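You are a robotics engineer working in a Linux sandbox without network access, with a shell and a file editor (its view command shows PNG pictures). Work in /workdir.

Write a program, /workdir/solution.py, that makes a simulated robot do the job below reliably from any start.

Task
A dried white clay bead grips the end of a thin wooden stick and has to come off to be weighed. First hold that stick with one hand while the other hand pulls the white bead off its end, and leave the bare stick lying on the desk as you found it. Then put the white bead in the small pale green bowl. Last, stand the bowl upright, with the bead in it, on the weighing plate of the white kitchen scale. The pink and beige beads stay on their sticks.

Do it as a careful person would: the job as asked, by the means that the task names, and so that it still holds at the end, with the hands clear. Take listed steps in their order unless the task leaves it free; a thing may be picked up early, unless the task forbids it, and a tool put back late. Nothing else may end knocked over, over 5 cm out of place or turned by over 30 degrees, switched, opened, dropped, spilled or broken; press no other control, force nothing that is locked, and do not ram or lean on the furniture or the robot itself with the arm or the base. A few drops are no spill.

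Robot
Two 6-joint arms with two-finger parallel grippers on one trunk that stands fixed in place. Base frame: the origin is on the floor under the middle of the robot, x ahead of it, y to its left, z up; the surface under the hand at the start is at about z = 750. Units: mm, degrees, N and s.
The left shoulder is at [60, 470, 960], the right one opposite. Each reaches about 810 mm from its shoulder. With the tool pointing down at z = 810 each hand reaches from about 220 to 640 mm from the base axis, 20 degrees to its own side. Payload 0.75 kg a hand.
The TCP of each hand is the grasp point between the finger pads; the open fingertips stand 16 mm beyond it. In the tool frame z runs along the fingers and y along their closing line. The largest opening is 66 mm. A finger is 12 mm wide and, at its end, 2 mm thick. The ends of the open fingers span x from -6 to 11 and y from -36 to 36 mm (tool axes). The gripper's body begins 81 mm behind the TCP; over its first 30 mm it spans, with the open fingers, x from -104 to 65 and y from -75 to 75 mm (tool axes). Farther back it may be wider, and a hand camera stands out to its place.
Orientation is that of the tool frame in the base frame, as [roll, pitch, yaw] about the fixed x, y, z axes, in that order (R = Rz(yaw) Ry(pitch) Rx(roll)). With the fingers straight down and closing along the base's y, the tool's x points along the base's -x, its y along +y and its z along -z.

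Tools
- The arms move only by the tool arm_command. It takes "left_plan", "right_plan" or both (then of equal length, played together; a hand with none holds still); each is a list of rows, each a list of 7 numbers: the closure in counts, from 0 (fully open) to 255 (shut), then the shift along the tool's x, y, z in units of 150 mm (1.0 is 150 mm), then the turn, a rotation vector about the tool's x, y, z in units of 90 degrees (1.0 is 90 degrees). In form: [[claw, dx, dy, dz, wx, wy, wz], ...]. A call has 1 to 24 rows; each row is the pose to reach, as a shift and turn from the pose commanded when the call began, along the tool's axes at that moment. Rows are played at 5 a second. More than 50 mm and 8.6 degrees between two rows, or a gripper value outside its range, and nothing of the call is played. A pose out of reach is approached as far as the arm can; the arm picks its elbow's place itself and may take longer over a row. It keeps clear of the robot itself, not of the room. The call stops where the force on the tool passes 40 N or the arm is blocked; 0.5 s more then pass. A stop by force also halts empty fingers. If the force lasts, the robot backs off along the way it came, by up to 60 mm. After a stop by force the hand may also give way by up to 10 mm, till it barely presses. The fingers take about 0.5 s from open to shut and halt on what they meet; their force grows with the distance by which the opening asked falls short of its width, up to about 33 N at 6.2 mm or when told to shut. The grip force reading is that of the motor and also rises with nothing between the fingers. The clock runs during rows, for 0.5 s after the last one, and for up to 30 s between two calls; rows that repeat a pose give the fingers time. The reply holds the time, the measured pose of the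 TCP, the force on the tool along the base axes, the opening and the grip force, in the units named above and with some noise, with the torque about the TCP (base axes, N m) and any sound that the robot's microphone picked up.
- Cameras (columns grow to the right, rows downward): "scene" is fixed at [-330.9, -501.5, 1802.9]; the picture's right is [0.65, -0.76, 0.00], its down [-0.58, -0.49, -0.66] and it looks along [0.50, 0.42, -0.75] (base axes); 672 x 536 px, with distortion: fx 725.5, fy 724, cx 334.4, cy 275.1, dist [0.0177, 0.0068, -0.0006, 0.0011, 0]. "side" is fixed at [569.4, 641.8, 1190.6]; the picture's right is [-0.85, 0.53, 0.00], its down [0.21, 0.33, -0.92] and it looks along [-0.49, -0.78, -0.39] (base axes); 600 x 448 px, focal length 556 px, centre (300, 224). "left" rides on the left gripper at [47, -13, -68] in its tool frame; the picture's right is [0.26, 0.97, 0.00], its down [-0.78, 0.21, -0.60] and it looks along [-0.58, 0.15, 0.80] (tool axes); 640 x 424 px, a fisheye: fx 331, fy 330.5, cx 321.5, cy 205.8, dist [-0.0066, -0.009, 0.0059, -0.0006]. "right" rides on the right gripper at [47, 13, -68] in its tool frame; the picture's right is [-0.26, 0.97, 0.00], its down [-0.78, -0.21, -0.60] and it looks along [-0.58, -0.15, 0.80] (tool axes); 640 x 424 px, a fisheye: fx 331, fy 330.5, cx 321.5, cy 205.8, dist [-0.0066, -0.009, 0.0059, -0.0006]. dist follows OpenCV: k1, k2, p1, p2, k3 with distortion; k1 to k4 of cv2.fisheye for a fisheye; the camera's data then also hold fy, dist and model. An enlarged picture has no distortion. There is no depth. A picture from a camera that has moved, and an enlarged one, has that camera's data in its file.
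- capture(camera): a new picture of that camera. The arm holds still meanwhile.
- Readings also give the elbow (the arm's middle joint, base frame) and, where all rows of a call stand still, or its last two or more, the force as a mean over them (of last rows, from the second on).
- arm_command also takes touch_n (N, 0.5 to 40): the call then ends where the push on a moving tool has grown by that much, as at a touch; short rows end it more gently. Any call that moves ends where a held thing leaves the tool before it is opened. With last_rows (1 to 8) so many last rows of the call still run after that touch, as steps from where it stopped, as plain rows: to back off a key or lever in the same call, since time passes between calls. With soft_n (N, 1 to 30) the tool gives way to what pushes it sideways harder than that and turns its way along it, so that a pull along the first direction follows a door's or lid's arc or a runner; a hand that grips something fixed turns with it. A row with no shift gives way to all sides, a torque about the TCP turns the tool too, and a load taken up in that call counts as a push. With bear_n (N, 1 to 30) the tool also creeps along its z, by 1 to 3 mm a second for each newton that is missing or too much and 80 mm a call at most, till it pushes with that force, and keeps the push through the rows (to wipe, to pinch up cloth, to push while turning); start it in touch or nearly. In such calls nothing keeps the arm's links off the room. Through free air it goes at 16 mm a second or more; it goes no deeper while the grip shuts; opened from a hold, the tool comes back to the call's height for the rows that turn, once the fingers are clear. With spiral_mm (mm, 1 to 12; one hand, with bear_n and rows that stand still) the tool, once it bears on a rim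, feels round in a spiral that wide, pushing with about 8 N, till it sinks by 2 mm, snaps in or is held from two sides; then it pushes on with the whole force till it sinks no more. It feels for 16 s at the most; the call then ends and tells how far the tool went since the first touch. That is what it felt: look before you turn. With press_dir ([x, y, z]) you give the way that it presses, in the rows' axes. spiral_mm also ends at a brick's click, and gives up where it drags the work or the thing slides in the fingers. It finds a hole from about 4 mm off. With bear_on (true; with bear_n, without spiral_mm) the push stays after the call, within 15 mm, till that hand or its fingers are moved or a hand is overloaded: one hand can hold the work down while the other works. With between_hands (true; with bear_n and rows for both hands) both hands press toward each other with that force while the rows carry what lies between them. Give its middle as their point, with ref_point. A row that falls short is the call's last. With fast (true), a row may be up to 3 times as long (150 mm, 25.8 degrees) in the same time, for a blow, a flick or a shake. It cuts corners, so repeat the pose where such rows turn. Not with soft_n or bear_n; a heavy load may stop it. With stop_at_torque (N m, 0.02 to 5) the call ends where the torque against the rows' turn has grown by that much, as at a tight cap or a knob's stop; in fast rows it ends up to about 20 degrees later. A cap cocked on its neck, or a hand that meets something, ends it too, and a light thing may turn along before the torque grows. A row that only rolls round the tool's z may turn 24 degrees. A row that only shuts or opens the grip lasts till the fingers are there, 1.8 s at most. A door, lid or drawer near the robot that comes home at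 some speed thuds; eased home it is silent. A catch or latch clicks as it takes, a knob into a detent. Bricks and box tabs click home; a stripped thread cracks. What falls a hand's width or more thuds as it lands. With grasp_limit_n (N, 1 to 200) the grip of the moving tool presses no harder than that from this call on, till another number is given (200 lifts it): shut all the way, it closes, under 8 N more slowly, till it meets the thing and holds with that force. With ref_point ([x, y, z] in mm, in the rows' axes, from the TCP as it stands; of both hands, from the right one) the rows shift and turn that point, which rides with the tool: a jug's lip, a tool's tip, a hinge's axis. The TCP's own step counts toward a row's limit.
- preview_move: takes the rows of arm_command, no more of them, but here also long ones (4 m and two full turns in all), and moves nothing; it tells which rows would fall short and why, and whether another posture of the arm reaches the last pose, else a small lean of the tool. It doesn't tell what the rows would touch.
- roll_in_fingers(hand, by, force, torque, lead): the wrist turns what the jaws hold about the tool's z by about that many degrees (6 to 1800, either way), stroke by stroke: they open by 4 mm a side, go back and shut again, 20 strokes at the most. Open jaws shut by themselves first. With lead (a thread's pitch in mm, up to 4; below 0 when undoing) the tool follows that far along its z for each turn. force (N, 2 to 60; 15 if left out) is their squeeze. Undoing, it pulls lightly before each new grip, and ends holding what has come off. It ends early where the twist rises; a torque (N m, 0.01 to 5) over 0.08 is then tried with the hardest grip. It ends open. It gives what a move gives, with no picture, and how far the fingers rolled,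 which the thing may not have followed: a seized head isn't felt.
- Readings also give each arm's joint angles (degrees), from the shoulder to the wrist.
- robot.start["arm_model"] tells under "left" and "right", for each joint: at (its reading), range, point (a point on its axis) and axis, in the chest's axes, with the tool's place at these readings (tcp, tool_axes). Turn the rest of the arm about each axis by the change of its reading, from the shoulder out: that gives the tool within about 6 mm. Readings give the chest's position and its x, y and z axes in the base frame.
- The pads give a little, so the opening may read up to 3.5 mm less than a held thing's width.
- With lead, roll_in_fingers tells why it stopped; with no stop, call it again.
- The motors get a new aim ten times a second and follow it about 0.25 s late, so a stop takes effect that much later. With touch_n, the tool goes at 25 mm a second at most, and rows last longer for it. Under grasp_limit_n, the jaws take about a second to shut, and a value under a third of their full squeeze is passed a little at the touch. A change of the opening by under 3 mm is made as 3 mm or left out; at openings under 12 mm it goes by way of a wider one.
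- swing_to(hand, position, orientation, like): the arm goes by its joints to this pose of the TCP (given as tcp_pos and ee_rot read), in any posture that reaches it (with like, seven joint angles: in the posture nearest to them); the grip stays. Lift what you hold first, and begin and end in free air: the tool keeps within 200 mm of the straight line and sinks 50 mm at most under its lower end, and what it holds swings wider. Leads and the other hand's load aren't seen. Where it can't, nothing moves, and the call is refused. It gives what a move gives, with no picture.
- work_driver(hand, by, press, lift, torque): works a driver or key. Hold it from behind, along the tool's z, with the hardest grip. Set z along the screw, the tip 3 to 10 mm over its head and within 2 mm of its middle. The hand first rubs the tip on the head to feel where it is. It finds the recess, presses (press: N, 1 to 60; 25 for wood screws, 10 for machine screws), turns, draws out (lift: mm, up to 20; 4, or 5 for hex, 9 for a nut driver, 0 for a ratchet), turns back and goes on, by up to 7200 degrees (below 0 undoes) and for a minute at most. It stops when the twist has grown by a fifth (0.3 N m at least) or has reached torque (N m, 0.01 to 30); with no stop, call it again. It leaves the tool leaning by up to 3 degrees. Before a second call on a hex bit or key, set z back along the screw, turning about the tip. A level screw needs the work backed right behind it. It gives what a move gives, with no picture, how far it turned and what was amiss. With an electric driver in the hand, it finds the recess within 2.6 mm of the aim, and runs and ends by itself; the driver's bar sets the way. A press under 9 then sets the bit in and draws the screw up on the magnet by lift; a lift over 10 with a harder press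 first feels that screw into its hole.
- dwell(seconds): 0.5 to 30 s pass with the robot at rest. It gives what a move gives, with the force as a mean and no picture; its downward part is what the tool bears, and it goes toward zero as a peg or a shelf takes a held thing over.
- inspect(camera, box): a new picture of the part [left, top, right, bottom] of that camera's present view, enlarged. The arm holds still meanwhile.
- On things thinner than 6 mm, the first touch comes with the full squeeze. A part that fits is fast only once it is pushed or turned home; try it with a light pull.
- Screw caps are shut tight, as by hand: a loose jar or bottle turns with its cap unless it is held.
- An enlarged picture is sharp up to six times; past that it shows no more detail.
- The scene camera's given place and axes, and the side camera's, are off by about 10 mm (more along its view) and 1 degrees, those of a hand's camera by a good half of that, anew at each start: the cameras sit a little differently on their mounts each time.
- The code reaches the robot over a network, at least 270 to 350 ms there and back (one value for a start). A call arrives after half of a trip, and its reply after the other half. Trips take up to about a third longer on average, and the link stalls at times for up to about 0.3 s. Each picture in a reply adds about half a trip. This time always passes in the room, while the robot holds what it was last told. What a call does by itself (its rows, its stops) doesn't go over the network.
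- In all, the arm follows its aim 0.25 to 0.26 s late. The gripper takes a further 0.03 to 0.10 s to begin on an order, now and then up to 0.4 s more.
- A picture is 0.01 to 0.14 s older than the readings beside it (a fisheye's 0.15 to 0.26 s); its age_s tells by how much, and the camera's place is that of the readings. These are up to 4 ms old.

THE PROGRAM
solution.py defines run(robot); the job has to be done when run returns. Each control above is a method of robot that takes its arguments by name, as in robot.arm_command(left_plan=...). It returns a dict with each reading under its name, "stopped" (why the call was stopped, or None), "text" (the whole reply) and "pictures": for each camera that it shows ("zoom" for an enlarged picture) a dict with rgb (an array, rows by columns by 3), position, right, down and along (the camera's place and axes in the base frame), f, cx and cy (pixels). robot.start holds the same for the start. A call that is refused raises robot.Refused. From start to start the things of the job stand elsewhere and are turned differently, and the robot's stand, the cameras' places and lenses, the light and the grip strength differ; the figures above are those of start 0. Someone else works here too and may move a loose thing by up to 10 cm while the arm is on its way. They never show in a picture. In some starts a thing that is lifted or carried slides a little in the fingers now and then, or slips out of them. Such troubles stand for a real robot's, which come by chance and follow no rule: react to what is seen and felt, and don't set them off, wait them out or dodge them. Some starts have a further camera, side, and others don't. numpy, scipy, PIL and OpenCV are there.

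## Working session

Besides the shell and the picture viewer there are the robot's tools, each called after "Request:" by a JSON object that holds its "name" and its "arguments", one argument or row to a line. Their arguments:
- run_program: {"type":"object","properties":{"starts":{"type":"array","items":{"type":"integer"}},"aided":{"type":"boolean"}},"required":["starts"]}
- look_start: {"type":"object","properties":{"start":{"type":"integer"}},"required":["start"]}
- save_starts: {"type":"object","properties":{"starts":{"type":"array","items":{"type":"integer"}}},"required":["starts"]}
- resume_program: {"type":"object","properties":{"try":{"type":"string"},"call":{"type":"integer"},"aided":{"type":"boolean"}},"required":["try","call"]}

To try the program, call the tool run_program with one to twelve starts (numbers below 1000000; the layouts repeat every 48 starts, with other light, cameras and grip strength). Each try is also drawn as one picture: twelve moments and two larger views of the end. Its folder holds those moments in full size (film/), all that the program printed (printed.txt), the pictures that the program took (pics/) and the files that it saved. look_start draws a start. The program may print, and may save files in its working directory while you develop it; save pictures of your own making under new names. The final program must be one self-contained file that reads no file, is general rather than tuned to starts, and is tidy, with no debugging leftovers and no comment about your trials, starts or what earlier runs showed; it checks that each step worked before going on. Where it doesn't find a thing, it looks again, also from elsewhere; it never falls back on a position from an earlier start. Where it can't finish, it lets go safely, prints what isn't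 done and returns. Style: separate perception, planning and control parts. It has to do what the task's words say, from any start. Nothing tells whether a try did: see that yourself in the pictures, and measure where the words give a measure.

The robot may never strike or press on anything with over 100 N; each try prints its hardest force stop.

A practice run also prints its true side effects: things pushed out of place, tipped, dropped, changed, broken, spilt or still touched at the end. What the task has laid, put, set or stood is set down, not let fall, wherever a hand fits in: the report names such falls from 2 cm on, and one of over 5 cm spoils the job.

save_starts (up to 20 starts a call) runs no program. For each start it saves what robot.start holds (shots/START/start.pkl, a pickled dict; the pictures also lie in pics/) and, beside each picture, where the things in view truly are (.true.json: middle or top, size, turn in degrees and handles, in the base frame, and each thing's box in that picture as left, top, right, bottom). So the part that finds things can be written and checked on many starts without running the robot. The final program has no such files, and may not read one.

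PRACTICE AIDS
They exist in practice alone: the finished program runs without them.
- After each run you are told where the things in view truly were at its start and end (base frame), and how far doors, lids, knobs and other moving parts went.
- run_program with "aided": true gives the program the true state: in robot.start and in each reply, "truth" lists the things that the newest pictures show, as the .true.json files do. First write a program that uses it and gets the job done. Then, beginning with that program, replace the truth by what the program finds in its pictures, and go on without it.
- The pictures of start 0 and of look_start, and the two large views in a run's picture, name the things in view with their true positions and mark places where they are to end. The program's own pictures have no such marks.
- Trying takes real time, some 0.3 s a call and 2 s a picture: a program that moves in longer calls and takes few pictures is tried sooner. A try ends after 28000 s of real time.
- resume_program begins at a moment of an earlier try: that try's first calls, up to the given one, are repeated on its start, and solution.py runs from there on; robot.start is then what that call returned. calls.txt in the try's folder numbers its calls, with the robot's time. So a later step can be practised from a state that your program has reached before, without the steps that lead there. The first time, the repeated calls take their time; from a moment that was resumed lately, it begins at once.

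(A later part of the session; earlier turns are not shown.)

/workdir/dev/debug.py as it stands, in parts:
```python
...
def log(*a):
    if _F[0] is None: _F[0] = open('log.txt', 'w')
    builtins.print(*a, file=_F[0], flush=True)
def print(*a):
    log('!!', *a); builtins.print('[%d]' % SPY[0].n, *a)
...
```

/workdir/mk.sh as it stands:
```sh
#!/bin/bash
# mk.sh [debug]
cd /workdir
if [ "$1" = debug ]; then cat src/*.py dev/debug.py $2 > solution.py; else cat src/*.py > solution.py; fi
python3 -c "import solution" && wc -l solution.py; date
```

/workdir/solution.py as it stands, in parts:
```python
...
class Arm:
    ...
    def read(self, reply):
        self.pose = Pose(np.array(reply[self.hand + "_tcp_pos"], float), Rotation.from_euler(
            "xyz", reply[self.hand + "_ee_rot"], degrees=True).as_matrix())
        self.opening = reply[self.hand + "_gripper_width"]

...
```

```bash
cd /workdir && cat src/c_plan.py src/d_control.py
```

```text
# ======================================================================================
# Planning
# ======================================================================================

SHOULDERS = {"left": np.array([60.0, 470.0, 960.0]), "right": np.array([60.0, -470.0, 960.0])}
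OTHER = {"left": "right", "right": "left"}
UPPER_ARM, FOREARM, HAND = 305.8, 300.0, 199.7
# Joints: waist, upper arm's dip, elbow's bend, forearm's roll, wrist's pitch, hand's spin.
JOINT_LOW = np.array([-110.0, -150.0, 34.0, -165.0, 15.0, -168.0])
JOINT_HIGH = np.array([110.0, -12.0, 150.0, 165.0, 120.0, 168.0])
# Outer corners of the gripper's body, its long end first, and its camera's place (tool frame).
BODY = np.array([[x, side * y, z] for x, y, z in (
    (-104, 25, -96), (-111, 25, -117), (-35, 75, -81), (35, 75, -81), (65, 30, -60))
    for side in (-1, 1)], float)
CAMERA_X, CAMERA_Z = 47.0, -68.0
# Where in the fingers each thing is held.
FINGERTIPS = np.array([TIP_X, 0.0, TIP_Z])
BEAD_SEAT = np.array([TIP_X, 0.0, 3.5])
STICK_SEAT = np.array([TIP_X, 0.0, 10.0])
RIM_SEAT = np.array([TIP_X, 0.0, -1.0])
LEANS = range(0, 41, 5)
# Things are carried low, so that a slip does little harm; empty hands travel higher.
BEAD_CARRY_Z, CARRY_GAP, TRAVEL_Z = 811.0, 19.0, 835.0
# How far from its shoulder a hand takes the bowl, and how far it does so with ease.
BOWL_REACH, EASY_REACH = 650.0, 620.0


def forearm_axes(waist, dip):
    return turn(waist * UP) @ turn([0.0, 90.0 + dip, 0.0])


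def pose_of(hand, joints):
    waist, dip, bend = joints[:3]
    forearm = forearm_axes(waist, dip + bend)
    R = forearm @ Rotation.from_euler("ZYZ", joints[3:], degrees=True).as_matrix()
    return Pose(SHOULDERS[hand] + UPPER_ARM * forearm_axes(waist, dip)[:, 2]
                + FOREARM * forearm[:, 2] + HAND * R[:, 2], R)


def joints_of(hand, pose):
    wrist = pose.p - HAND * pose.R[:, 2] - SHOULDERS[hand]
    bend = np.arccos(np.clip((wrist @ wrist - UPPER_ARM ** 2 - FOREARM ** 2)
                             / (2 * UPPER_ARM * FOREARM), -1, 1))
    dip = -np.arctan2(wrist[2], np.hypot(*wrist[:2])) \
        - np.arctan2(FOREARM * np.sin(bend), UPPER_ARM + FOREARM * np.cos(bend))
    waist, dip, bend = azimuth(wrist), np.degrees(dip), np.degrees(bend)
    rest = Rotation.from_matrix(forearm_axes(waist, dip + bend).T @ pose.R)
    return np.r_[waist, dip, bend, rest.as_euler("ZYZ", degrees=True)]


def to_tool(pose, point):
    return (point - pose.p) @ pose.R


def to_base(pose, point):
    return pose.p + point @ pose.R.T


def pointing_down(camera_side):
    """Tool axes with the fingers straight down and the camera toward this azimuth."""
    return turn(camera_side * UP) @ np.diag([1.0, -1.0, -1.0])


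def leaned(R, toward, angle):
    """The axes tipped so that the wrist goes toward this azimuth."""
    return turn(np.cross(UP, level(toward)) * angle) @ R


def placed(R, tool_point, point):
    """The pose with these axes that brings a point of the tool to a point of the room."""
    return Pose(point - R @ tool_point, R)


def shifted(pose, shift):
    return Pose(pose.p + shift, pose.R)


def backed(pose, distance):
    return shifted(pose, -distance * pose.R[:, 2])


def homeward(hand, point):
    return azimuth(SHOULDERS[hand] - point)


def strain(hand, pose):
    """Zero for an easy pose, more near a joint's end or the robot's platform, else infinite."""
    joints = joints_of(hand, pose)
    slack = np.minimum(joints - JOINT_LOW, JOINT_HIGH - joints)
    body = to_base(pose, BODY)
    room = np.maximum(body[:, 0] - PLATFORM_FRONT, body[:, 2] - PLATFORM_TOP).min()
    if slack.min() < 0 or room < 6:
        return np.inf
    overhang = PLATFORM_FRONT - body[:4, 0].min()
    return np.maximum(12 - slack, 0).sum() + max(22 - room, 0) + max(overhang - 30, 0)


def easiest(hand, options, present):
    """Of (pose, drawback) pairs the pose with the least drawback, strain and wrist travel."""
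    wrist = joints_of(hand, present)[3:]
    costs = [drawback + strain(hand, pose) + np.abs(joints_of(hand, pose)[3:] - wrist).sum() / 25
             for pose, drawback in options]
    expect(np.isfinite(min(costs)), "out of reach")
    return options[int(np.argmin(costs))][0]


def rest_pose(hand):
    point = np.array([310.0, 0.72 * SHOULDERS[hand][1], 930.0])
    return Pose(point, pointing_down(homeward(hand, point)))


def viewpoint(hand, R, point, depth, present, slant=0.25):
    """A pose with about these axes whose camera sees the point from this far beyond the TCP.

    With the usual slant the point shows above the fingertips, with more between them.
    """
    seat = np.array([CAMERA_X - slant * (depth - CAMERA_Z), 0.0, depth])
    return easiest(hand, [(placed(leaned(turn(yaw * UP) @ R, homeward(hand, point), lean),
                                  seat, point), 2 * lean + 2 * abs(yaw))
                          for lean in LEANS for yaw in (0, -10, 10)], present)


def stick_grasp(hand, middle, heading, present):
    """Fingertips on the desk astride the stick's middle, the camera over its blunt end."""
    return easiest(hand, [(placed(leaned(pointing_down(heading + 180 + yaw),
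                                         homeward(hand, middle), lean), FINGERTIPS, middle),
                           lean + 3 * abs(yaw))
                          for lean in range(0, 31, 3) for yaw in (0, -7, 7, -14, 14)], present)


def bead_grasp(hand, centre, present, neighbour=None):
    """The bead between the fingers, which close across the way to a neighbour if it has one."""
    home = homeward(hand, centre)
    options = []
    for yaw in range(-150, 151, 15):
        crowding = 0 if neighbour is None else 20 * abs(
            level(home + yaw + 90) @ unit(neighbour - centre))
        options += [(placed(leaned(pointing_down(home + yaw), home, lean), BEAD_SEAT, centre),
                     lean + crowding) for lean in LEANS]
    return easiest(hand, options, present)


def waiting_pose(hand, present):
    """With the bead, out of the other hand's way."""
    return bead_grasp(hand, np.array([present.p[0], 0.45 * SHOULDERS[hand][1], BEAD_CARRY_Z]),
                      present)


def meeting_point(stick):
    """Where the bead is pulled off: over the place that the stick leaves free."""
    return np.clip(stick - [0, 35, 0], [340, -50, BEAD_CARRY_Z + 2], [450, 40, BEAD_CARRY_Z + 2])


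def holding_pose(bead_in_hand, bead):
    """The left hand offers the bead to the right one, the stick sloping up toward it."""
    return placed(leaned(pointing_down(-90), 90, 30), bead_in_hand, bead)


def pulling_pose(bead):
    return placed(leaned(pointing_down(90), -90, 40), BEAD_SEAT, bead)


def rim_grasps(rim, normal):
    """Poses that pinch the bowl's wall, the fingers along its flare."""
    tilt = turn_between(UP, normal)
    return [placed(tilt @ leaned(pointing_down(side + flip), side, BOWL_FLARE), RIM_SEAT,
                   rim + (BOWL_RADIUS - BOWL_WALL / 2) * tilt @ level(side))
            for side in range(0, 360, 10) for flip in (-90, 90)]


def rim_grasp(hand, bowl, present):
    return easiest(hand, [(pose, strain(hand, backed(pose, 45)))
                          for pose in rim_grasps(bowl.p, bowl.normal)], present)


def bowl_placing(hand, R, rim_in_hand, rim, present):
    """The pose, with these axes turned about the vertical, that brings the held rim there."""
    poses = [placed(turn(yaw * UP) @ R, rim_in_hand, rim) for yaw in range(-180, 180, 10)]
    return easiest(hand, [(pose, strain(hand, backed(pose, 45))) for pose in poses], present)


def stretch(hand, *points):
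    return max(span(point, SHOULDERS[hand]) for point in points)


def handiest(*points):
    return min(SHOULDERS, key=lambda hand: stretch(hand, *points))


def relay_spots(bowl, obstacles):
    """Points of the desk where one hand can leave the bowl for the other, the nearest first."""
    spots = ground_grid(((255, 441), (-140, 141)), DESK_Z, 10.0).reshape(-1, 3)
    return sorted((spot for spot in spots
                   if max(stretch(hand, spot) for hand in SHOULDERS) < EASY_REACH
                   and all(span(spot, point) > BOWL_RADIUS + 28 for point in obstacles)),
                  key=lambda spot: span(spot, bowl))


def path(hand, start, goal, shares):
    """Poses on a straight line, turning the way that the joints can follow."""
    first, last = joints_of(hand, start), joints_of(hand, goal)
    twist = turn_vector(goal.R @ start.R.T)
    direct = np.linalg.norm(twist) < 45 and np.abs(last - first).max() < 120
    return [Pose(start.p + t * (goal.p - start.p), turn(t * twist) @ start.R if direct
                 else pose_of(hand, first + t * (last - first)).R) for t in shares]


def path_length(hand, start, goal):
    """In mm, with a degree counted as five."""
    poses = path(hand, start, goal, np.linspace(0, 1, 7))
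    return sum(max(np.linalg.norm(b.p - a.p), 5 * np.linalg.norm(turn_vector(b.R @ a.R.T)))
               for a, b in zip(poses, poses[1:]))


# ======================================================================================
# Control
# ======================================================================================

# How far friction leaves each joint behind its command.
JOINT_LAG = np.array([0.1, 0.9, 0.4, 0.15, 0.25, 0.15])
ROW_SHIFT, ROW_TURN, MOST_ROWS = 49.0, 8.4, 24
BRISK, CAREFUL, GENTLE = 35.0, 20.0, 8.0
# Shut fingers that stay this far apart hold something, or hold the bead.
THIN, THICK = 0.6, 12.0
# Limits of the grip force. Fingers that snap shut on the bowl's wall can toss the bead out.
FIRM, MODERATE = 200.0, 14.0


class Arm:
    """One arm: its readings, the pose that it is meant to have and the one it was told."""

    def __init__(self, hand, start):
        self.hand = hand
        self.claw = 0.0
        self.read(start)
        self.forget_command()

    def read(self, reply):
        self.pose = Pose(np.array(reply[self.hand + "_tcp_pos"], float), Rotation.from_euler(
            "xyz", reply[self.hand + "_ee_rot"], degrees=True).as_matrix())
        self.opening = reply[self.hand + "_gripper_width"]

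    def forget_command(self):
        self.aim = self.command = self.pose
        self.sense = np.zeros(6)

    def grips(self, least):
        """Whether the fingers were told to shut and something keeps them this far apart."""
        return self.claw == 255 and self.opening > least

    def commands_for(self, start, poses):
        """Commands that lead each joint by its lag, in the sense in which it is to turn."""
        before, commands = joints_of(self.hand, start), []
        for pose in poses:
            joints = joints_of(self.hand, pose)
            moves = np.abs(joints - before) > 0.04
            self.sense = np.where(moves, np.sign(joints - before), self.sense)
            before = np.where(moves, joints, before)
            commands.append(pose_of(self.hand, joints + JOINT_LAG * self.sense))
        self.aim = poses[-1]
        return commands

    def absorb_error(self):
        """After a free move, count what is left of the error as an offset of the commands."""
        error = joints_of(self.hand, self.pose) - joints_of(self.hand, self.aim)
        self.command = pose_of(self.hand, joints_of(self.hand, self.command) + 0.7 * error)

    def rows_for(self, commands):
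        R = self.command.R
        return [[float(x) for x in (self.claw, *to_tool(self.command, pose.p) / 150,
                                    *turn_vector(R.T @ pose.R) / 90)] for pose in commands]


class Motion:
    """Moves the arms and works the grippers."""

    def __init__(self, robot):
        self.robot = robot
        self.arms = {hand: Arm(hand, robot.start) for hand in SHOULDERS}

    def move(self, goals, step=BRISK, within=None, touching=False):
        """Take each hand to its goal; with `within`, correct till it is that near."""
        for _ in range(4):
            starts = {hand: self.arms[hand].aim if touching else self.arms[hand].pose
                      for hand in goals}
            length = max(path_length(hand, starts[hand], goals[hand]) for hand in goals)
            count = int(1.2 * length / step) + 2
            shares = 1 - (1 - np.arange(1, count + 1) / count) ** 1.5
            self.play({hand: self.arms[hand].commands_for(
                starts[hand], path(hand, starts[hand], goal, shares))
                for hand, goal in goals.items()})
            for hand in () if touching else goals:
                self.arms[hand].absorb_error()
            if within is None or all(np.linalg.norm(self.arms[hand].pose.p - goal.p) < within
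                                     for hand, goal in goals.items()):
                return

    def rise(self, hand, height, step=BRISK):
        """Go straight up to this height, if the hand is below it."""
        pose = self.arms[hand].pose
        if pose.p[2] < height - 8:
            self.move({hand: Pose(at_height(pose.p, height), pose.R)}, step)

    def touch_down(self, hand, pose, beyond=18.0):
        """Sink to the pose and on, till the hand is held up or the fingers are pried apart."""
        arm = self.arms[hand]
        opening = arm.opening
        for depth in np.arange(2.0, beyond, 3.0):
            self.move({hand: shifted(pose, -depth * UP)}, GENTLE, touching=True)
            if arm.pose.p[2] - arm.aim.p[2] > 2.8 or arm.opening > opening + 1.0:
                arm.aim, arm.sense = arm.pose, np.zeros(6)
                self.play({hand: [shifted(arm.pose, -1.0 * UP)]})
                return
        raise Setback("nothing was felt under the hand")

    def grip(self, hand, opening, force=FIRM):
        arm, claw = self.arms[hand], 255 * (1 - opening / FULL_OPENING)
        if claw != arm.claw or opening and abs(arm.opening - opening) > 4:
            arm.claw = claw
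            self.send({hand: [arm.command] * 3}, grasp_limit_n=force)

    def play(self, commands):
        """Send the commands, split into rows and calls of the sizes that are allowed."""
        fine = {hand: [] for hand in commands}
        before = [self.arms[hand].command for hand in commands]
        for poses in zip(*commands.values()):
            twists = [turn_vector(b.R @ a.R.T) for a, b in zip(before, poses)]
            count = 1 + int(max(*(np.linalg.norm(twists, axis=1) / ROW_TURN),
                                *(np.linalg.norm(b.p - a.p) / ROW_SHIFT
                                  for a, b in zip(before, poses))))
            for hand, a, b, twist in zip(commands, before, poses, twists):
                fine[hand] += [Pose(a.p + t * (b.p - a.p), turn(t * twist) @ a.R)
                               for t in np.arange(1, count + 1) / count]
            before = poses
        for first in range(0, len(fine[hand]), MOST_ROWS):
            self.send({hand: poses[first:first + MOST_ROWS] for hand, poses in fine.items()})

    def send(self, commands, **options):
        plans = {hand + "_plan": self.arms[hand].rows_for(poses)
                 for hand, poses in commands.items()}
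        try:
            reply = self.robot.arm_command(**plans, **options)
        except self.robot.Refused as refusal:
            raise Setback("a move was refused (%s)" % refusal)
        for hand, arm in self.arms.items():
            arm.read(reply)
            if hand in commands and reply["stopped"]:
                arm.forget_command()
            elif hand in commands:
                arm.command = commands[hand][-1]
        expect(not reply["stopped"], reply["stopped"])


class Cameras:
    """Takes pictures; those of the hands' cameras are placed by the fingers they show."""

    def __init__(self, robot, arms):
        self.robot, self.arms = robot, arms
        pictures = robot.start["pictures"]
        self.fixed = [name for name in ("scene", "side") if name in pictures]
        self.colours = {name: [] for name in (*self.fixed, *arms)}
        self.shifts = {hand: locate_camera(pictures[hand], arm.pose, arm.opening)
                       for hand, arm in arms.items()}

    def view(self, name):
        picture = self.robot.capture(camera=name)["pictures"][name]
        self.colours[name].append(
            ground_colours(Camera(picture), log_colours(picture), DESK_MIDDLE))
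        tint = desk_tint(np.vstack(self.colours[name]))
        if name in self.fixed:
            return View(picture, tint)
        arm = self.arms[name]
        view = View(picture, tint, arm.pose.R @ self.shifts[name])
        for finger in finger_hulls(arm.opening):
            view.hide(to_base(arm.pose, finger))
        if arm.grips(THICK):
            view.hide(ball_hull(to_base(arm.pose, BEAD_SEAT), BEAD_RADIUS + 4))
        return view
```

```bash
cd /workdir && cat src/e_scout.py
```

```text
class Scout:
    """Moves the hands' cameras to find things, and remembers where they were seen."""

    def __init__(self, motion, cameras):
        self.motion, self.arms, self.cameras = motion, motion.arms, cameras
        self.seen = {}
        self.view = self.scale_mark = None
        self.scale_doubted = False

    def note(self, thing, point):
        """Remember a place where the thing ought to be."""
        self.seen[thing.name] = Sighting(point, 0.0, 0.0)

    def place_of(self, thing):
        return self.seen[thing.name].p

    def look(self, hand, thing, point, radius):
        self.view = self.cameras.view(hand)
        if thing.name == WHITE_SCALE.name:
            self.view.hide(bowl_hull(self.place_of(GREEN_BOWL)))
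        sighting = sight(self.view, thing, point, radius)
        if sighting:
            self.seen[thing.name] = sighting
        return sighting

    def leads(self, thing):
        """Places to look: where the thing was, what the fixed cameras suggest, all over."""
        z = DESK_Z + thing.pattern.height
        if thing.name in self.seen:
            yield np.minimum(self.place_of(thing), [np.inf, np.inf, z + SCALE_HEIGHT])
        area = (np.minimum(WORK_AREA[0], thing.back), WORK_AREA[1])
        for camera in self.cameras.fixed:
            rough = search(self.cameras.view(camera), thing.pattern, area, z)
            if rough.score > 0.1:
                yield rough.p
        yield from ground_grid(((280, 480), (-320, 321)), z, 160.0).swapaxes(0, 1).reshape(-1, 3)

    def overlook(self, hand, point, depth=165.0):
        """Take the hand's camera to where it sees the surroundings of this point."""
        arm = self.arms[hand]
        depth, slant = (110.0, 0.25) if arm.grips(THICK) else (depth, 0.47)
        pose = viewpoint(hand, pointing_down(homeward(hand, point)), point, depth, arm.pose, slant)
        self.make_room(hand)
        self.lift(hand)
        if not arm.grips(THIN):
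            self.motion.grip(hand, FULL_OPENING)
        self.motion.move({hand: pose})

    def find(self, thing, hand=None):
        """Look for the thing with this hand's camera, or with the nearer one."""
        for point in self.leads(thing):
            looker = hand or handiest(point)
            if stretch(looker, point) < 800:
                self.overlook(looker, point)
                sighting = self.look(looker, thing, point, 120)
                if sighting:
                    return sighting
        raise Setback("the %s is not to be seen" % thing.name)

    def close_in(self, hand, thing, sighting, axes_for, depths):
        """Look from nearer and nearer, while the thing stays put; None if it is lost to sight."""
        stage = 0
        for _ in range(len(depths) + 6):
            self.motion.move({hand: viewpoint(hand, axes_for(sighting), sighting.p,
                                              depths[stage], self.arms[hand].pose)})
            latest = self.look(hand, thing, sighting.p, 35 + depths[stage] / 2)
            if not latest:
                return None
            change, sighting = span(latest.p, sighting.p), latest
            if change < 3 + depths[stage] / 10:
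                stage += 1
            elif change > 15:
                stage = 0
            if stage == len(depths):
                return sighting
        raise Setback("the %s does not stay in one place" % thing.name)

    def approach(self, hand, thing, axes_for, depths):
        """Close in on the thing where it was last seen, or else where it is found anew."""
        self.make_room(hand)
        self.lift(hand)
        sighting = (self.close_in(hand, thing, self.seen[thing.name], axes_for, depths)
                    or self.close_in(hand, thing, self.find(thing, hand), axes_for, depths))
        expect(sighting, "the %s went out of sight" % thing.name)
        return sighting

    def find_bowl(self, hand=None):
        """Gives the bowl, and whether the bead shows in it, from far or else from nearer."""
        bowl = self.find(GREEN_BOWL, hand)
        if bead_in_bowl(self.view, bowl):
            return bowl, True
        hand = hand or handiest(bowl.p)
        self.overlook(hand, bowl.p, 90.0)
        nearer = self.look(hand, GREEN_BOWL, bowl.p, 60)
        return nearer or bowl, bool(nearer) and bead_in_bowl(self.view, nearer)

    def find_scale(self):
        """Find the scale with the left hand's camera, and mark its place in the scene camera."""
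        scale = self.find(WHITE_SCALE, "left")
        self.scale_mark = sight(self.cameras.view("scene"), known_scale(scale), scale.p, 80)
        self.overlook("left", scale.p, 75.0)
        return self.look("left", known_scale(scale), scale.p, 40) or scale

    def scale_stayed(self):
        """Judged by the scene camera. A hand's shadow can mislead it, so it objects only once."""
        if self.scale_doubted or not self.scale_mark:
            return True
        self.scale_doubted = vacated(self.cameras.view("scene"), self.scale_mark) > 0.06
        return not self.scale_doubted

    def lift(self, hand):
        self.motion.rise(hand, BEAD_CARRY_Z + 3 if self.arms[hand].grips(THICK) else TRAVEL_Z)

    def make_room(self, hand):
        """Take the other hand to its own side."""
        other = OTHER[hand]
        arm = self.arms[other]
        goal = waiting_pose(other, arm.pose) if arm.grips(THICK) else rest_pose(other)
        if span(arm.pose.p, goal.p) > 20:
            self.lift(other)
            self.motion.move({other: goal})
```

```bash
cd /workdir && cat src/f_job.py
```

```text
# ======================================================================================
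# The job
# ======================================================================================

MOST_SETBACKS = 10
PLATE_Z = DESK_Z + SCALE_HEIGHT
# A stick on the desk: the point under its middle, and the way that its pointed end lies.
Lie = namedtuple("Lie", "middle heading")
# The hands' poses when both had hold, and the direction in which the bead comes off.
Pull = namedtuple("Pull", "left right axis")
# The bowl in a hand: the rim's centre in the tool frame; the hand's axes, the rim's height
# and the point under the bowl when it was taken; the point that it is over now.
Hold = namedtuple("Hold", "hand seat R height origin spot")


class Job:
    """The steps of the job. Each starts from whatever a failed attempt has left behind."""

    def __init__(self, robot):
        self.motion = Motion(robot)
        self.arms = self.motion.arms
        self.scout = Scout(self.motion, Cameras(robot, self.arms))
        self.steps = {self.pull_bead: "pull the white bead off its stick",
                      self.return_stick: "lay the bare stick where it was",
                      self.put_bead: "put the bead in the bowl",
                      self.weigh_bowl: "stand the bowl on the scale"}
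        self.done = set()
        self.stick_taken = False
        self.stick_home = self.bead_in_left = self.pull = self.hold = None

    def run(self):
        setbacks = 0
        while self.left_to_do() and setbacks < MOST_SETBACKS:
            step = self.left_to_do()[0]
            if self.attempt("put the bowl back", self.put_bowl_back) \
                    and self.attempt(self.steps[step], step):
                self.done.add(step)
            else:
                setbacks += 1
        self.attempt("put the bowl back", self.put_bowl_back)
        for hand in self.arms:
            self.attempt("let go", self.let_go, hand)
        for hand in self.arms:
            self.attempt("take the hands away", self.scout.make_room, hand)
        for step in self.left_to_do():
            print("Not done: %s." % self.steps[step])

    def left_to_do(self):
        return [step for step in self.steps if step not in self.done]

    @staticmethod
    def attempt(purpose, action, *arguments):
        try:
            action(*arguments)
            return True
        except Setback as setback:
            print("While trying to %s: %s." % (purpose, setback))
            return False

    def let_go(self, hand):
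        """Lower whatever the hand still holds till it rests, and open the fingers."""
        arm = self.arms[hand]
        if arm.grips(THIN):
            self.motion.touch_down(hand, arm.pose, arm.pose.p[2] - DESK_Z)
            self.motion.grip(hand, arm.opening + 14)
            self.motion.move({hand: backed(arm.pose, 35)}, GENTLE)

    # ---- The stick -----------------------------------------------------------------

    def lie_of(self, thing, stick):
        if thing is THREADED_STICK:
            return Lie(stick.p + STICK_LENGTH / 2 * level(stick.heading) - BEAD_RADIUS * UP,
                       stick.heading)
        carried = level(self.stick_home.heading) + level(90.0)
        return Lie(at_height(stick.p, self.stick_home.middle[2]),
                   stick.heading + 180 * (level(stick.heading) @ carried < 0))

    def pick_stick(self, thing):
        """Take the stick, which has just been seen, by its middle with the left hand."""
        arm = self.arms["left"]

        def grasp(stick):
            return stick_grasp("left", *self.lie_of(thing, stick), arm.pose)

        self.motion.grip("left", 40)
        stick = self.scout.approach("left", thing, lambda stick: grasp(stick).R, (70.0, 42.0))
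        pose = grasp(stick)
        self.motion.grip("left", 20)
        self.motion.move({"left": backed(pose, 14)}, CAREFUL, within=2)
        self.motion.touch_down("left", pose)
        self.bead_in_left = to_tool(arm.pose, stick.p)
        if not self.stick_taken:
            self.stick_home = self.lie_of(thing, stick)
        self.scout.note(STICK, self.stick_home.middle)
        self.motion.grip("left", 0)
        expect(arm.grips(THIN), "the fingers missed the stick")
        self.stick_taken = True
        self.motion.move({"left": shifted(pose, 28 * UP)}, GENTLE)

    def lay_stick(self):
        arm = self.arms["left"]
        pose = stick_grasp("left", *self.stick_home, arm.pose)
        self.motion.move({"left": shifted(pose, 36 * UP)}, CAREFUL)
        self.motion.move({"left": shifted(pose, 12 * UP)}, CAREFUL, within=3)
        expect(arm.grips(THIN), "the stick slipped out of the fingers")
        self.motion.touch_down("left", pose)
        self.motion.grip("left", 14)
        self.motion.move({"left": shifted(pose, 25 * UP)}, GENTLE)

    def stick_is_home(self):
        lie = self.lie_of(STICK, self.scout.find(STICK, "left"))
        return (span(lie.middle, self.stick_home.middle) < 25
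                and abs(wrap(lie.heading - self.stick_home.heading)) < 15)

    def return_stick(self):
        if not self.arms["left"].grips(THIN):
            if self.stick_is_home():
                return
            self.pick_stick(STICK)
        self.lay_stick()
        expect(self.stick_is_home(), "the stick does not lie as it did")

    # ---- The pull ------------------------------------------------------------------

    def take_bead(self):
        """Offer the bead to the right hand and grip it; False if it has left the stick."""
        left, right = self.arms["left"], self.arms["right"]
        meeting = meeting_point(self.stick_home.middle)
        self.motion.grip("right", 44)
        self.motion.move({"left": holding_pose(self.bead_in_left, meeting),
                          "right": backed(pulling_pose(meeting), 130)}, within=5)
        expect(left.grips(THIN), "the stick slipped out of the fingers")
        bead = self.scout.close_in("right", WHITE_BEAD, Sighting(meeting, 0.0, 0.0),
                                   lambda bead: pulling_pose(bead.p).R, (70.0, 36.0, 22.0))
        expect(left.grips(THIN), "the stick slipped out of the fingers")
        if not bead and self.pull:
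            return False
        if not bead or np.linalg.norm(bead.p - meeting) > 27:
            self.scout.make_room("left")
            self.lay_stick()
            raise Setback("the stick has slid in the fingers")
        self.motion.move({"right": pulling_pose(bead.p)}, GENTLE, within=1.5)
        self.pull = Pull(left.pose, right.pose,
                         left.pose.R @ unit(self.bead_in_left - STICK_SEAT))
        self.motion.grip("right", 0)
        expect(right.grips(THICK), "the fingers missed the bead")
        return True

    def catch_stick(self):
        """Bring a stick that went along with the bead back between the left fingers."""
        self.motion.grip("left", 24)
        self.motion.move({"left": backed(self.pull.left, -4),
                          "right": shifted(self.pull.right, 45 * self.pull.axis)}, CAREFUL)
        self.motion.move({"right": self.pull.right}, GENTLE, within=2)
        self.motion.grip("left", 0)
        return self.arms["left"].grips(THIN)

    def draw_bead(self):
        left, right = self.arms["left"], self.arms["right"]

        def parted():
            return (right.pose.p - self.pull.right.p
                    - left.pose.p + self.pull.left.p) @ self.pull.axis > 22

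        for travel in (32, 60, 90):
            if not parted():
                self.motion.move({"right": shifted(self.pull.right, travel * self.pull.axis)},
                                 GENTLE, touching=True)
        expect(parted(), "the bead sits too tight")
        self.scout.make_room("left")
        expect(right.grips(THICK) and left.grips(THIN), "a hand lost its hold in the pull")

    def pull_bead(self):
        left, right = self.arms["left"], self.arms["right"]
        if GREEN_BOWL.name not in self.scout.seen:
            self.scout.find(GREEN_BOWL, "right")
        if right.grips(THICK):
            on_stick = left.grips(THIN) or self.catch_stick()
        else:
            if not left.grips(THIN):
                self.scout.find(THREADED_STICK, "left")
                self.pick_stick(THREADED_STICK)
            on_stick = self.take_bead()
        if on_stick:
            self.draw_bead()

    # ---- The bead ------------------------------------------------------------------

    def fetch_bead(self):
        """Pick up the loose bead; gives the hand, or None if the bead lies in the bowl."""
        bowl, filled = self.scout.find_bowl()
        if filled:
            return None
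        loose = loose_bead(self.stick_home.middle)
        bead = self.scout.find(loose)
        hand = handiest(bead.p, bowl.p)
        if stretch(hand, bead.p, bowl.p) > BOWL_REACH or self.floor_under(bowl.p)[2] > DESK_Z:
            self.relay_bowl(handiest(bowl.p), bead.p)
            hand = handiest(bead.p)
        arm = self.arms[hand]

        def grasp(bead):
            return bead_grasp(hand, bead.p + 5 * UP, arm.pose, self.scout.place_of(GREEN_BOWL))

        bead = self.scout.approach(hand, loose, lambda bead: grasp(bead).R, (110.0,))
        if self.scout.look(hand, THREADED_STICK, bead.p, 10):
            self.done.clear()
            raise Setback("the bead is still on its stick")
        self.motion.grip(hand, 40)
        pose = grasp(self.scout.approach(hand, loose, lambda bead: grasp(bead).R, (60.0, 36.0)))
        self.motion.move({hand: backed(pose, 20)}, CAREFUL, within=2)
        self.motion.move({hand: pose}, GENTLE)
        self.motion.grip(hand, 0)
        expect(arm.grips(THICK), "the fingers missed the bead")
        return hand

    def put_bead(self):
        hand = next((hand for hand, arm in self.arms.items() if arm.grips(THICK)), None)
        hand = hand or self.fetch_bead()
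        if hand is None:
            return
        arm = self.arms[hand]

        def inside(bowl):
            depth = BOWL_HEIGHT - BOWL_FLOOR - BEAD_RADIUS - 5
            return bead_grasp(hand, bowl.p - depth * bowl.normal, arm.pose)

        bowl = self.scout.approach(hand, GREEN_BOWL, lambda bowl: inside(bowl).R, (32.0,))
        pose = inside(bowl)
        self.motion.move({hand: shifted(pose, 30 * UP)}, CAREFUL, within=3)
        expect(arm.grips(THICK), "the bead slipped out of the fingers")
        self.motion.move({hand: pose}, GENTLE)
        latest = measure_bowl(self.scout.cameras.view(hand), bowl.p)
        expect(latest.score > 0.15 and span(latest.p, bowl.p) < 14, "the bowl is not where it was")
        self.motion.grip(hand, 30)
        self.motion.move({hand: shifted(pose, 45 * UP)}, CAREFUL)
        self.check_bowl(hand)

    # ---- The bowl ------------------------------------------------------------------

    def check_bowl(self, hand=None):
        """Look down at the bowl; if the bead is not in it, that step has to be done again."""
        bowl, filled = self.scout.find_bowl(hand)
        self.scout.note(WHITE_BEAD, bowl.p)
        if not filled:
            self.done.discard(self.put_bead)
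            raise Setback("the bead is not in the bowl")
        return bowl

    def floor_under(self, point):
        scale = self.scout.seen.get(WHITE_SCALE.name)
        return at_height(point, PLATE_Z if scale and off_scale(scale, point) < 0 else DESK_Z)

    def pick_bowl(self, hand):
        """Pinch the bowl's wall and lift it a little."""
        arm = self.arms[hand]
        bowl = self.scout.approach(hand, GREEN_BOWL,
                                   lambda bowl: rim_grasp(hand, bowl, arm.pose).R, (110.0, 55.0))
        self.motion.grip(hand, 22)
        for _ in range(3):
            self.motion.move({hand: backed(rim_grasp(hand, bowl, arm.pose), 32)}, CAREFUL,
                             within=2.5)
            before, bowl = bowl, self.scout.look(hand, GREEN_BOWL, bowl.p, 40)
            expect(bowl and span(bowl.p, before.p) < 25, "the bowl is not where it was")
            if span(bowl.p, before.p) < 6:
                break
        self.motion.move({hand: rim_grasp(hand, bowl, arm.pose)}, GENTLE, within=2)
        seat, floor = to_tool(arm.pose, bowl.p), self.floor_under(bowl.p)
        self.hold = Hold(hand, seat, arm.pose.R, bowl.p[2] - floor[2], floor, floor)
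        self.motion.grip(hand, 0, MODERATE)
        expect(arm.grips(THIN), "the fingers missed the bowl")
        self.hover_bowl(floor)
        expect(np.linalg.norm(self.hold.seat - seat) < 10, "the bowl has slid in the fingers")

    def standing_pose(self):
        """The pose in which the held bowl stands on the point that it is over."""
        hand, seat, R, height, _, spot = self.hold
        return bowl_placing(hand, R, seat, spot + height * UP, self.arms[hand].pose)

    def hover_bowl(self, spot):
        """Bring the bowl just above this point, and see how it sits in the fingers there."""
        hand, arm = self.hold.hand, self.arms[self.hold.hand]
        self.hold = self.hold._replace(spot=spot)
        self.motion.move({hand: shifted(self.standing_pose(), CARRY_GAP * UP)}, CAREFUL, within=4)
        expect(arm.grips(THIN), "the bowl slipped out of the fingers")
        held = measure_bowl(self.scout.cameras.view(hand), to_base(arm.pose, self.hold.seat))
        seat = to_tool(arm.pose, held.p)
        # The bowl can slide along the pads, but not across them.
        if held.score > 0.25 and abs(seat[1] - self.hold.seat[1]) < 6:
            self.hold = self.hold._replace(seat=seat)

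    def carry_bowl(self, spot):
        """Carry the bowl to above this point, low for as long as possible."""
        start = self.hold.spot
        if spot[2] > start[2]:
            way = np.linspace(start, at_height(spot, start[2]), 50)
            clear = way[off_scale(self.scout.seen[WHITE_SCALE.name], way) > BOWL_RADIUS + 15]
            if len(clear) > 1:
                self.hover_bowl(clear[-1])
            self.hover_bowl(at_height(self.hold.spot, spot[2]))
        self.hover_bowl(spot)

    def set_bowl_down(self):
        hand, arm = self.hold.hand, self.arms[self.hold.hand]
        self.motion.touch_down(hand, self.standing_pose())
        self.scout.note(GREEN_BOWL, to_base(arm.pose, self.hold.seat))
        self.motion.grip(hand, 18)
        self.hold = None
        self.motion.move({hand: backed(arm.pose, 45)}, GENTLE)

    def put_bowl_back(self):
        """After a setback: stand a bowl that is still held where it was, or note where it fell."""
        if not self.hold:
            return
        arm = self.arms[self.hold.hand]
        if arm.grips(THIN):
            self.carry_bowl(self.hold.origin)
            self.set_bowl_down()
        else:
            rim = to_base(arm.pose, self.hold.seat)
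            self.scout.note(GREEN_BOWL, self.floor_under(rim) + BOWL_HEIGHT * UP)
            self.hold = None

    def relay_bowl(self, hand, *obstacles):
        """Stand the bowl on bare desk where both hands reach it."""
        middle, heading = self.stick_home
        spots = relay_spots(self.scout.place_of(GREEN_BOWL),
                            [*obstacles, *(middle + u * level(heading) for u in (-40, 0, 40))])
        expect(spots, "there is no place to hand the bowl over")
        self.scout.overlook(hand, spots[0])
        view = self.scout.cameras.view(hand)
        bare = [min(bare_desk(view, spot, BOWL_RADIUS + 8), 0.9) for spot in spots]
        expect(max(bare) > 0.6, "the desk has no room for the bowl")
        self.pick_bowl(hand)
        self.carry_bowl(spots[int(np.argmax(bare))])
        self.set_bowl_down()

    def weigh_bowl(self):
        if stretch("left", self.check_bowl().p) > BOWL_REACH:
            self.relay_bowl("right")
            self.check_bowl("right")
        scale = self.scout.find_scale()
        self.pick_bowl("left")
        self.carry_bowl(at_height(scale.p, PLATE_Z))
        expect(self.scout.scale_stayed(), "the scale does not seem to be where it was")
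        self.set_bowl_down()
        bowl = self.check_bowl("left")
        self.scout.view.hide(bowl_hull(bowl.p))
        plate = sight(self.scout.view, WHITE_SCALE, scale.p, 60)
        expect(plate, "the scale is not where it was")
        expect(span(bowl.p, plate.p) < 22 and angle_between(bowl.normal, UP) < 12,
               "the bowl does not stand on the plate's middle")


def run(robot):
    Job(robot).run()
```

```bash
cd /workdir && python3 - <<'E'
import ast,re,collections
s=open('solution.py').read()
t=ast.parse(s)
names=collections.Counter(re.findall(r'[A-Za-z_]\w*',s))
defs=set()
for n in ast.walk(t):
    if isinstance(n,(ast.FunctionDef,ast.ClassDef)): defs.add(n.name)
    if isinstance(n,ast.Name) and isinstance(n.ctx,ast.Store): defs.add(n.id)
    if isinstance(n,ast.Attribute) and isinstance(n.ctx,ast.Store): defs.add(n.attr)
    if isinstance(n,ast.arg): defs.add(n.arg)
print([d for d in defs if names[d]<2])
# unused locals/args
for f in ast.walk(t):
    if isinstance(f,ast.FunctionDef):
        st={n.id for n in ast.walk(f) if isinstance(n,ast.Name) and isinstance(n.ctx,ast.Store)}|{a.arg for a in f.args.args}
        ld={n.id for n in ast.walk(f) if isinstance(n,ast.Name) and isinstance(n.ctx,ast.Load)}
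        u=st-ld-{'_','self'}
        if u: print(f.name,u)
E
```

```text
[]
```

```bash
cd /workdir && ./mk.sh && grep -c "log.pkl\|open(" solution.py; md5sum solution.py
```

```text
1409 solution.py
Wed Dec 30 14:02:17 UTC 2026
0
02f71246bc1b89f2ca6fad306599e351  solution.py
```

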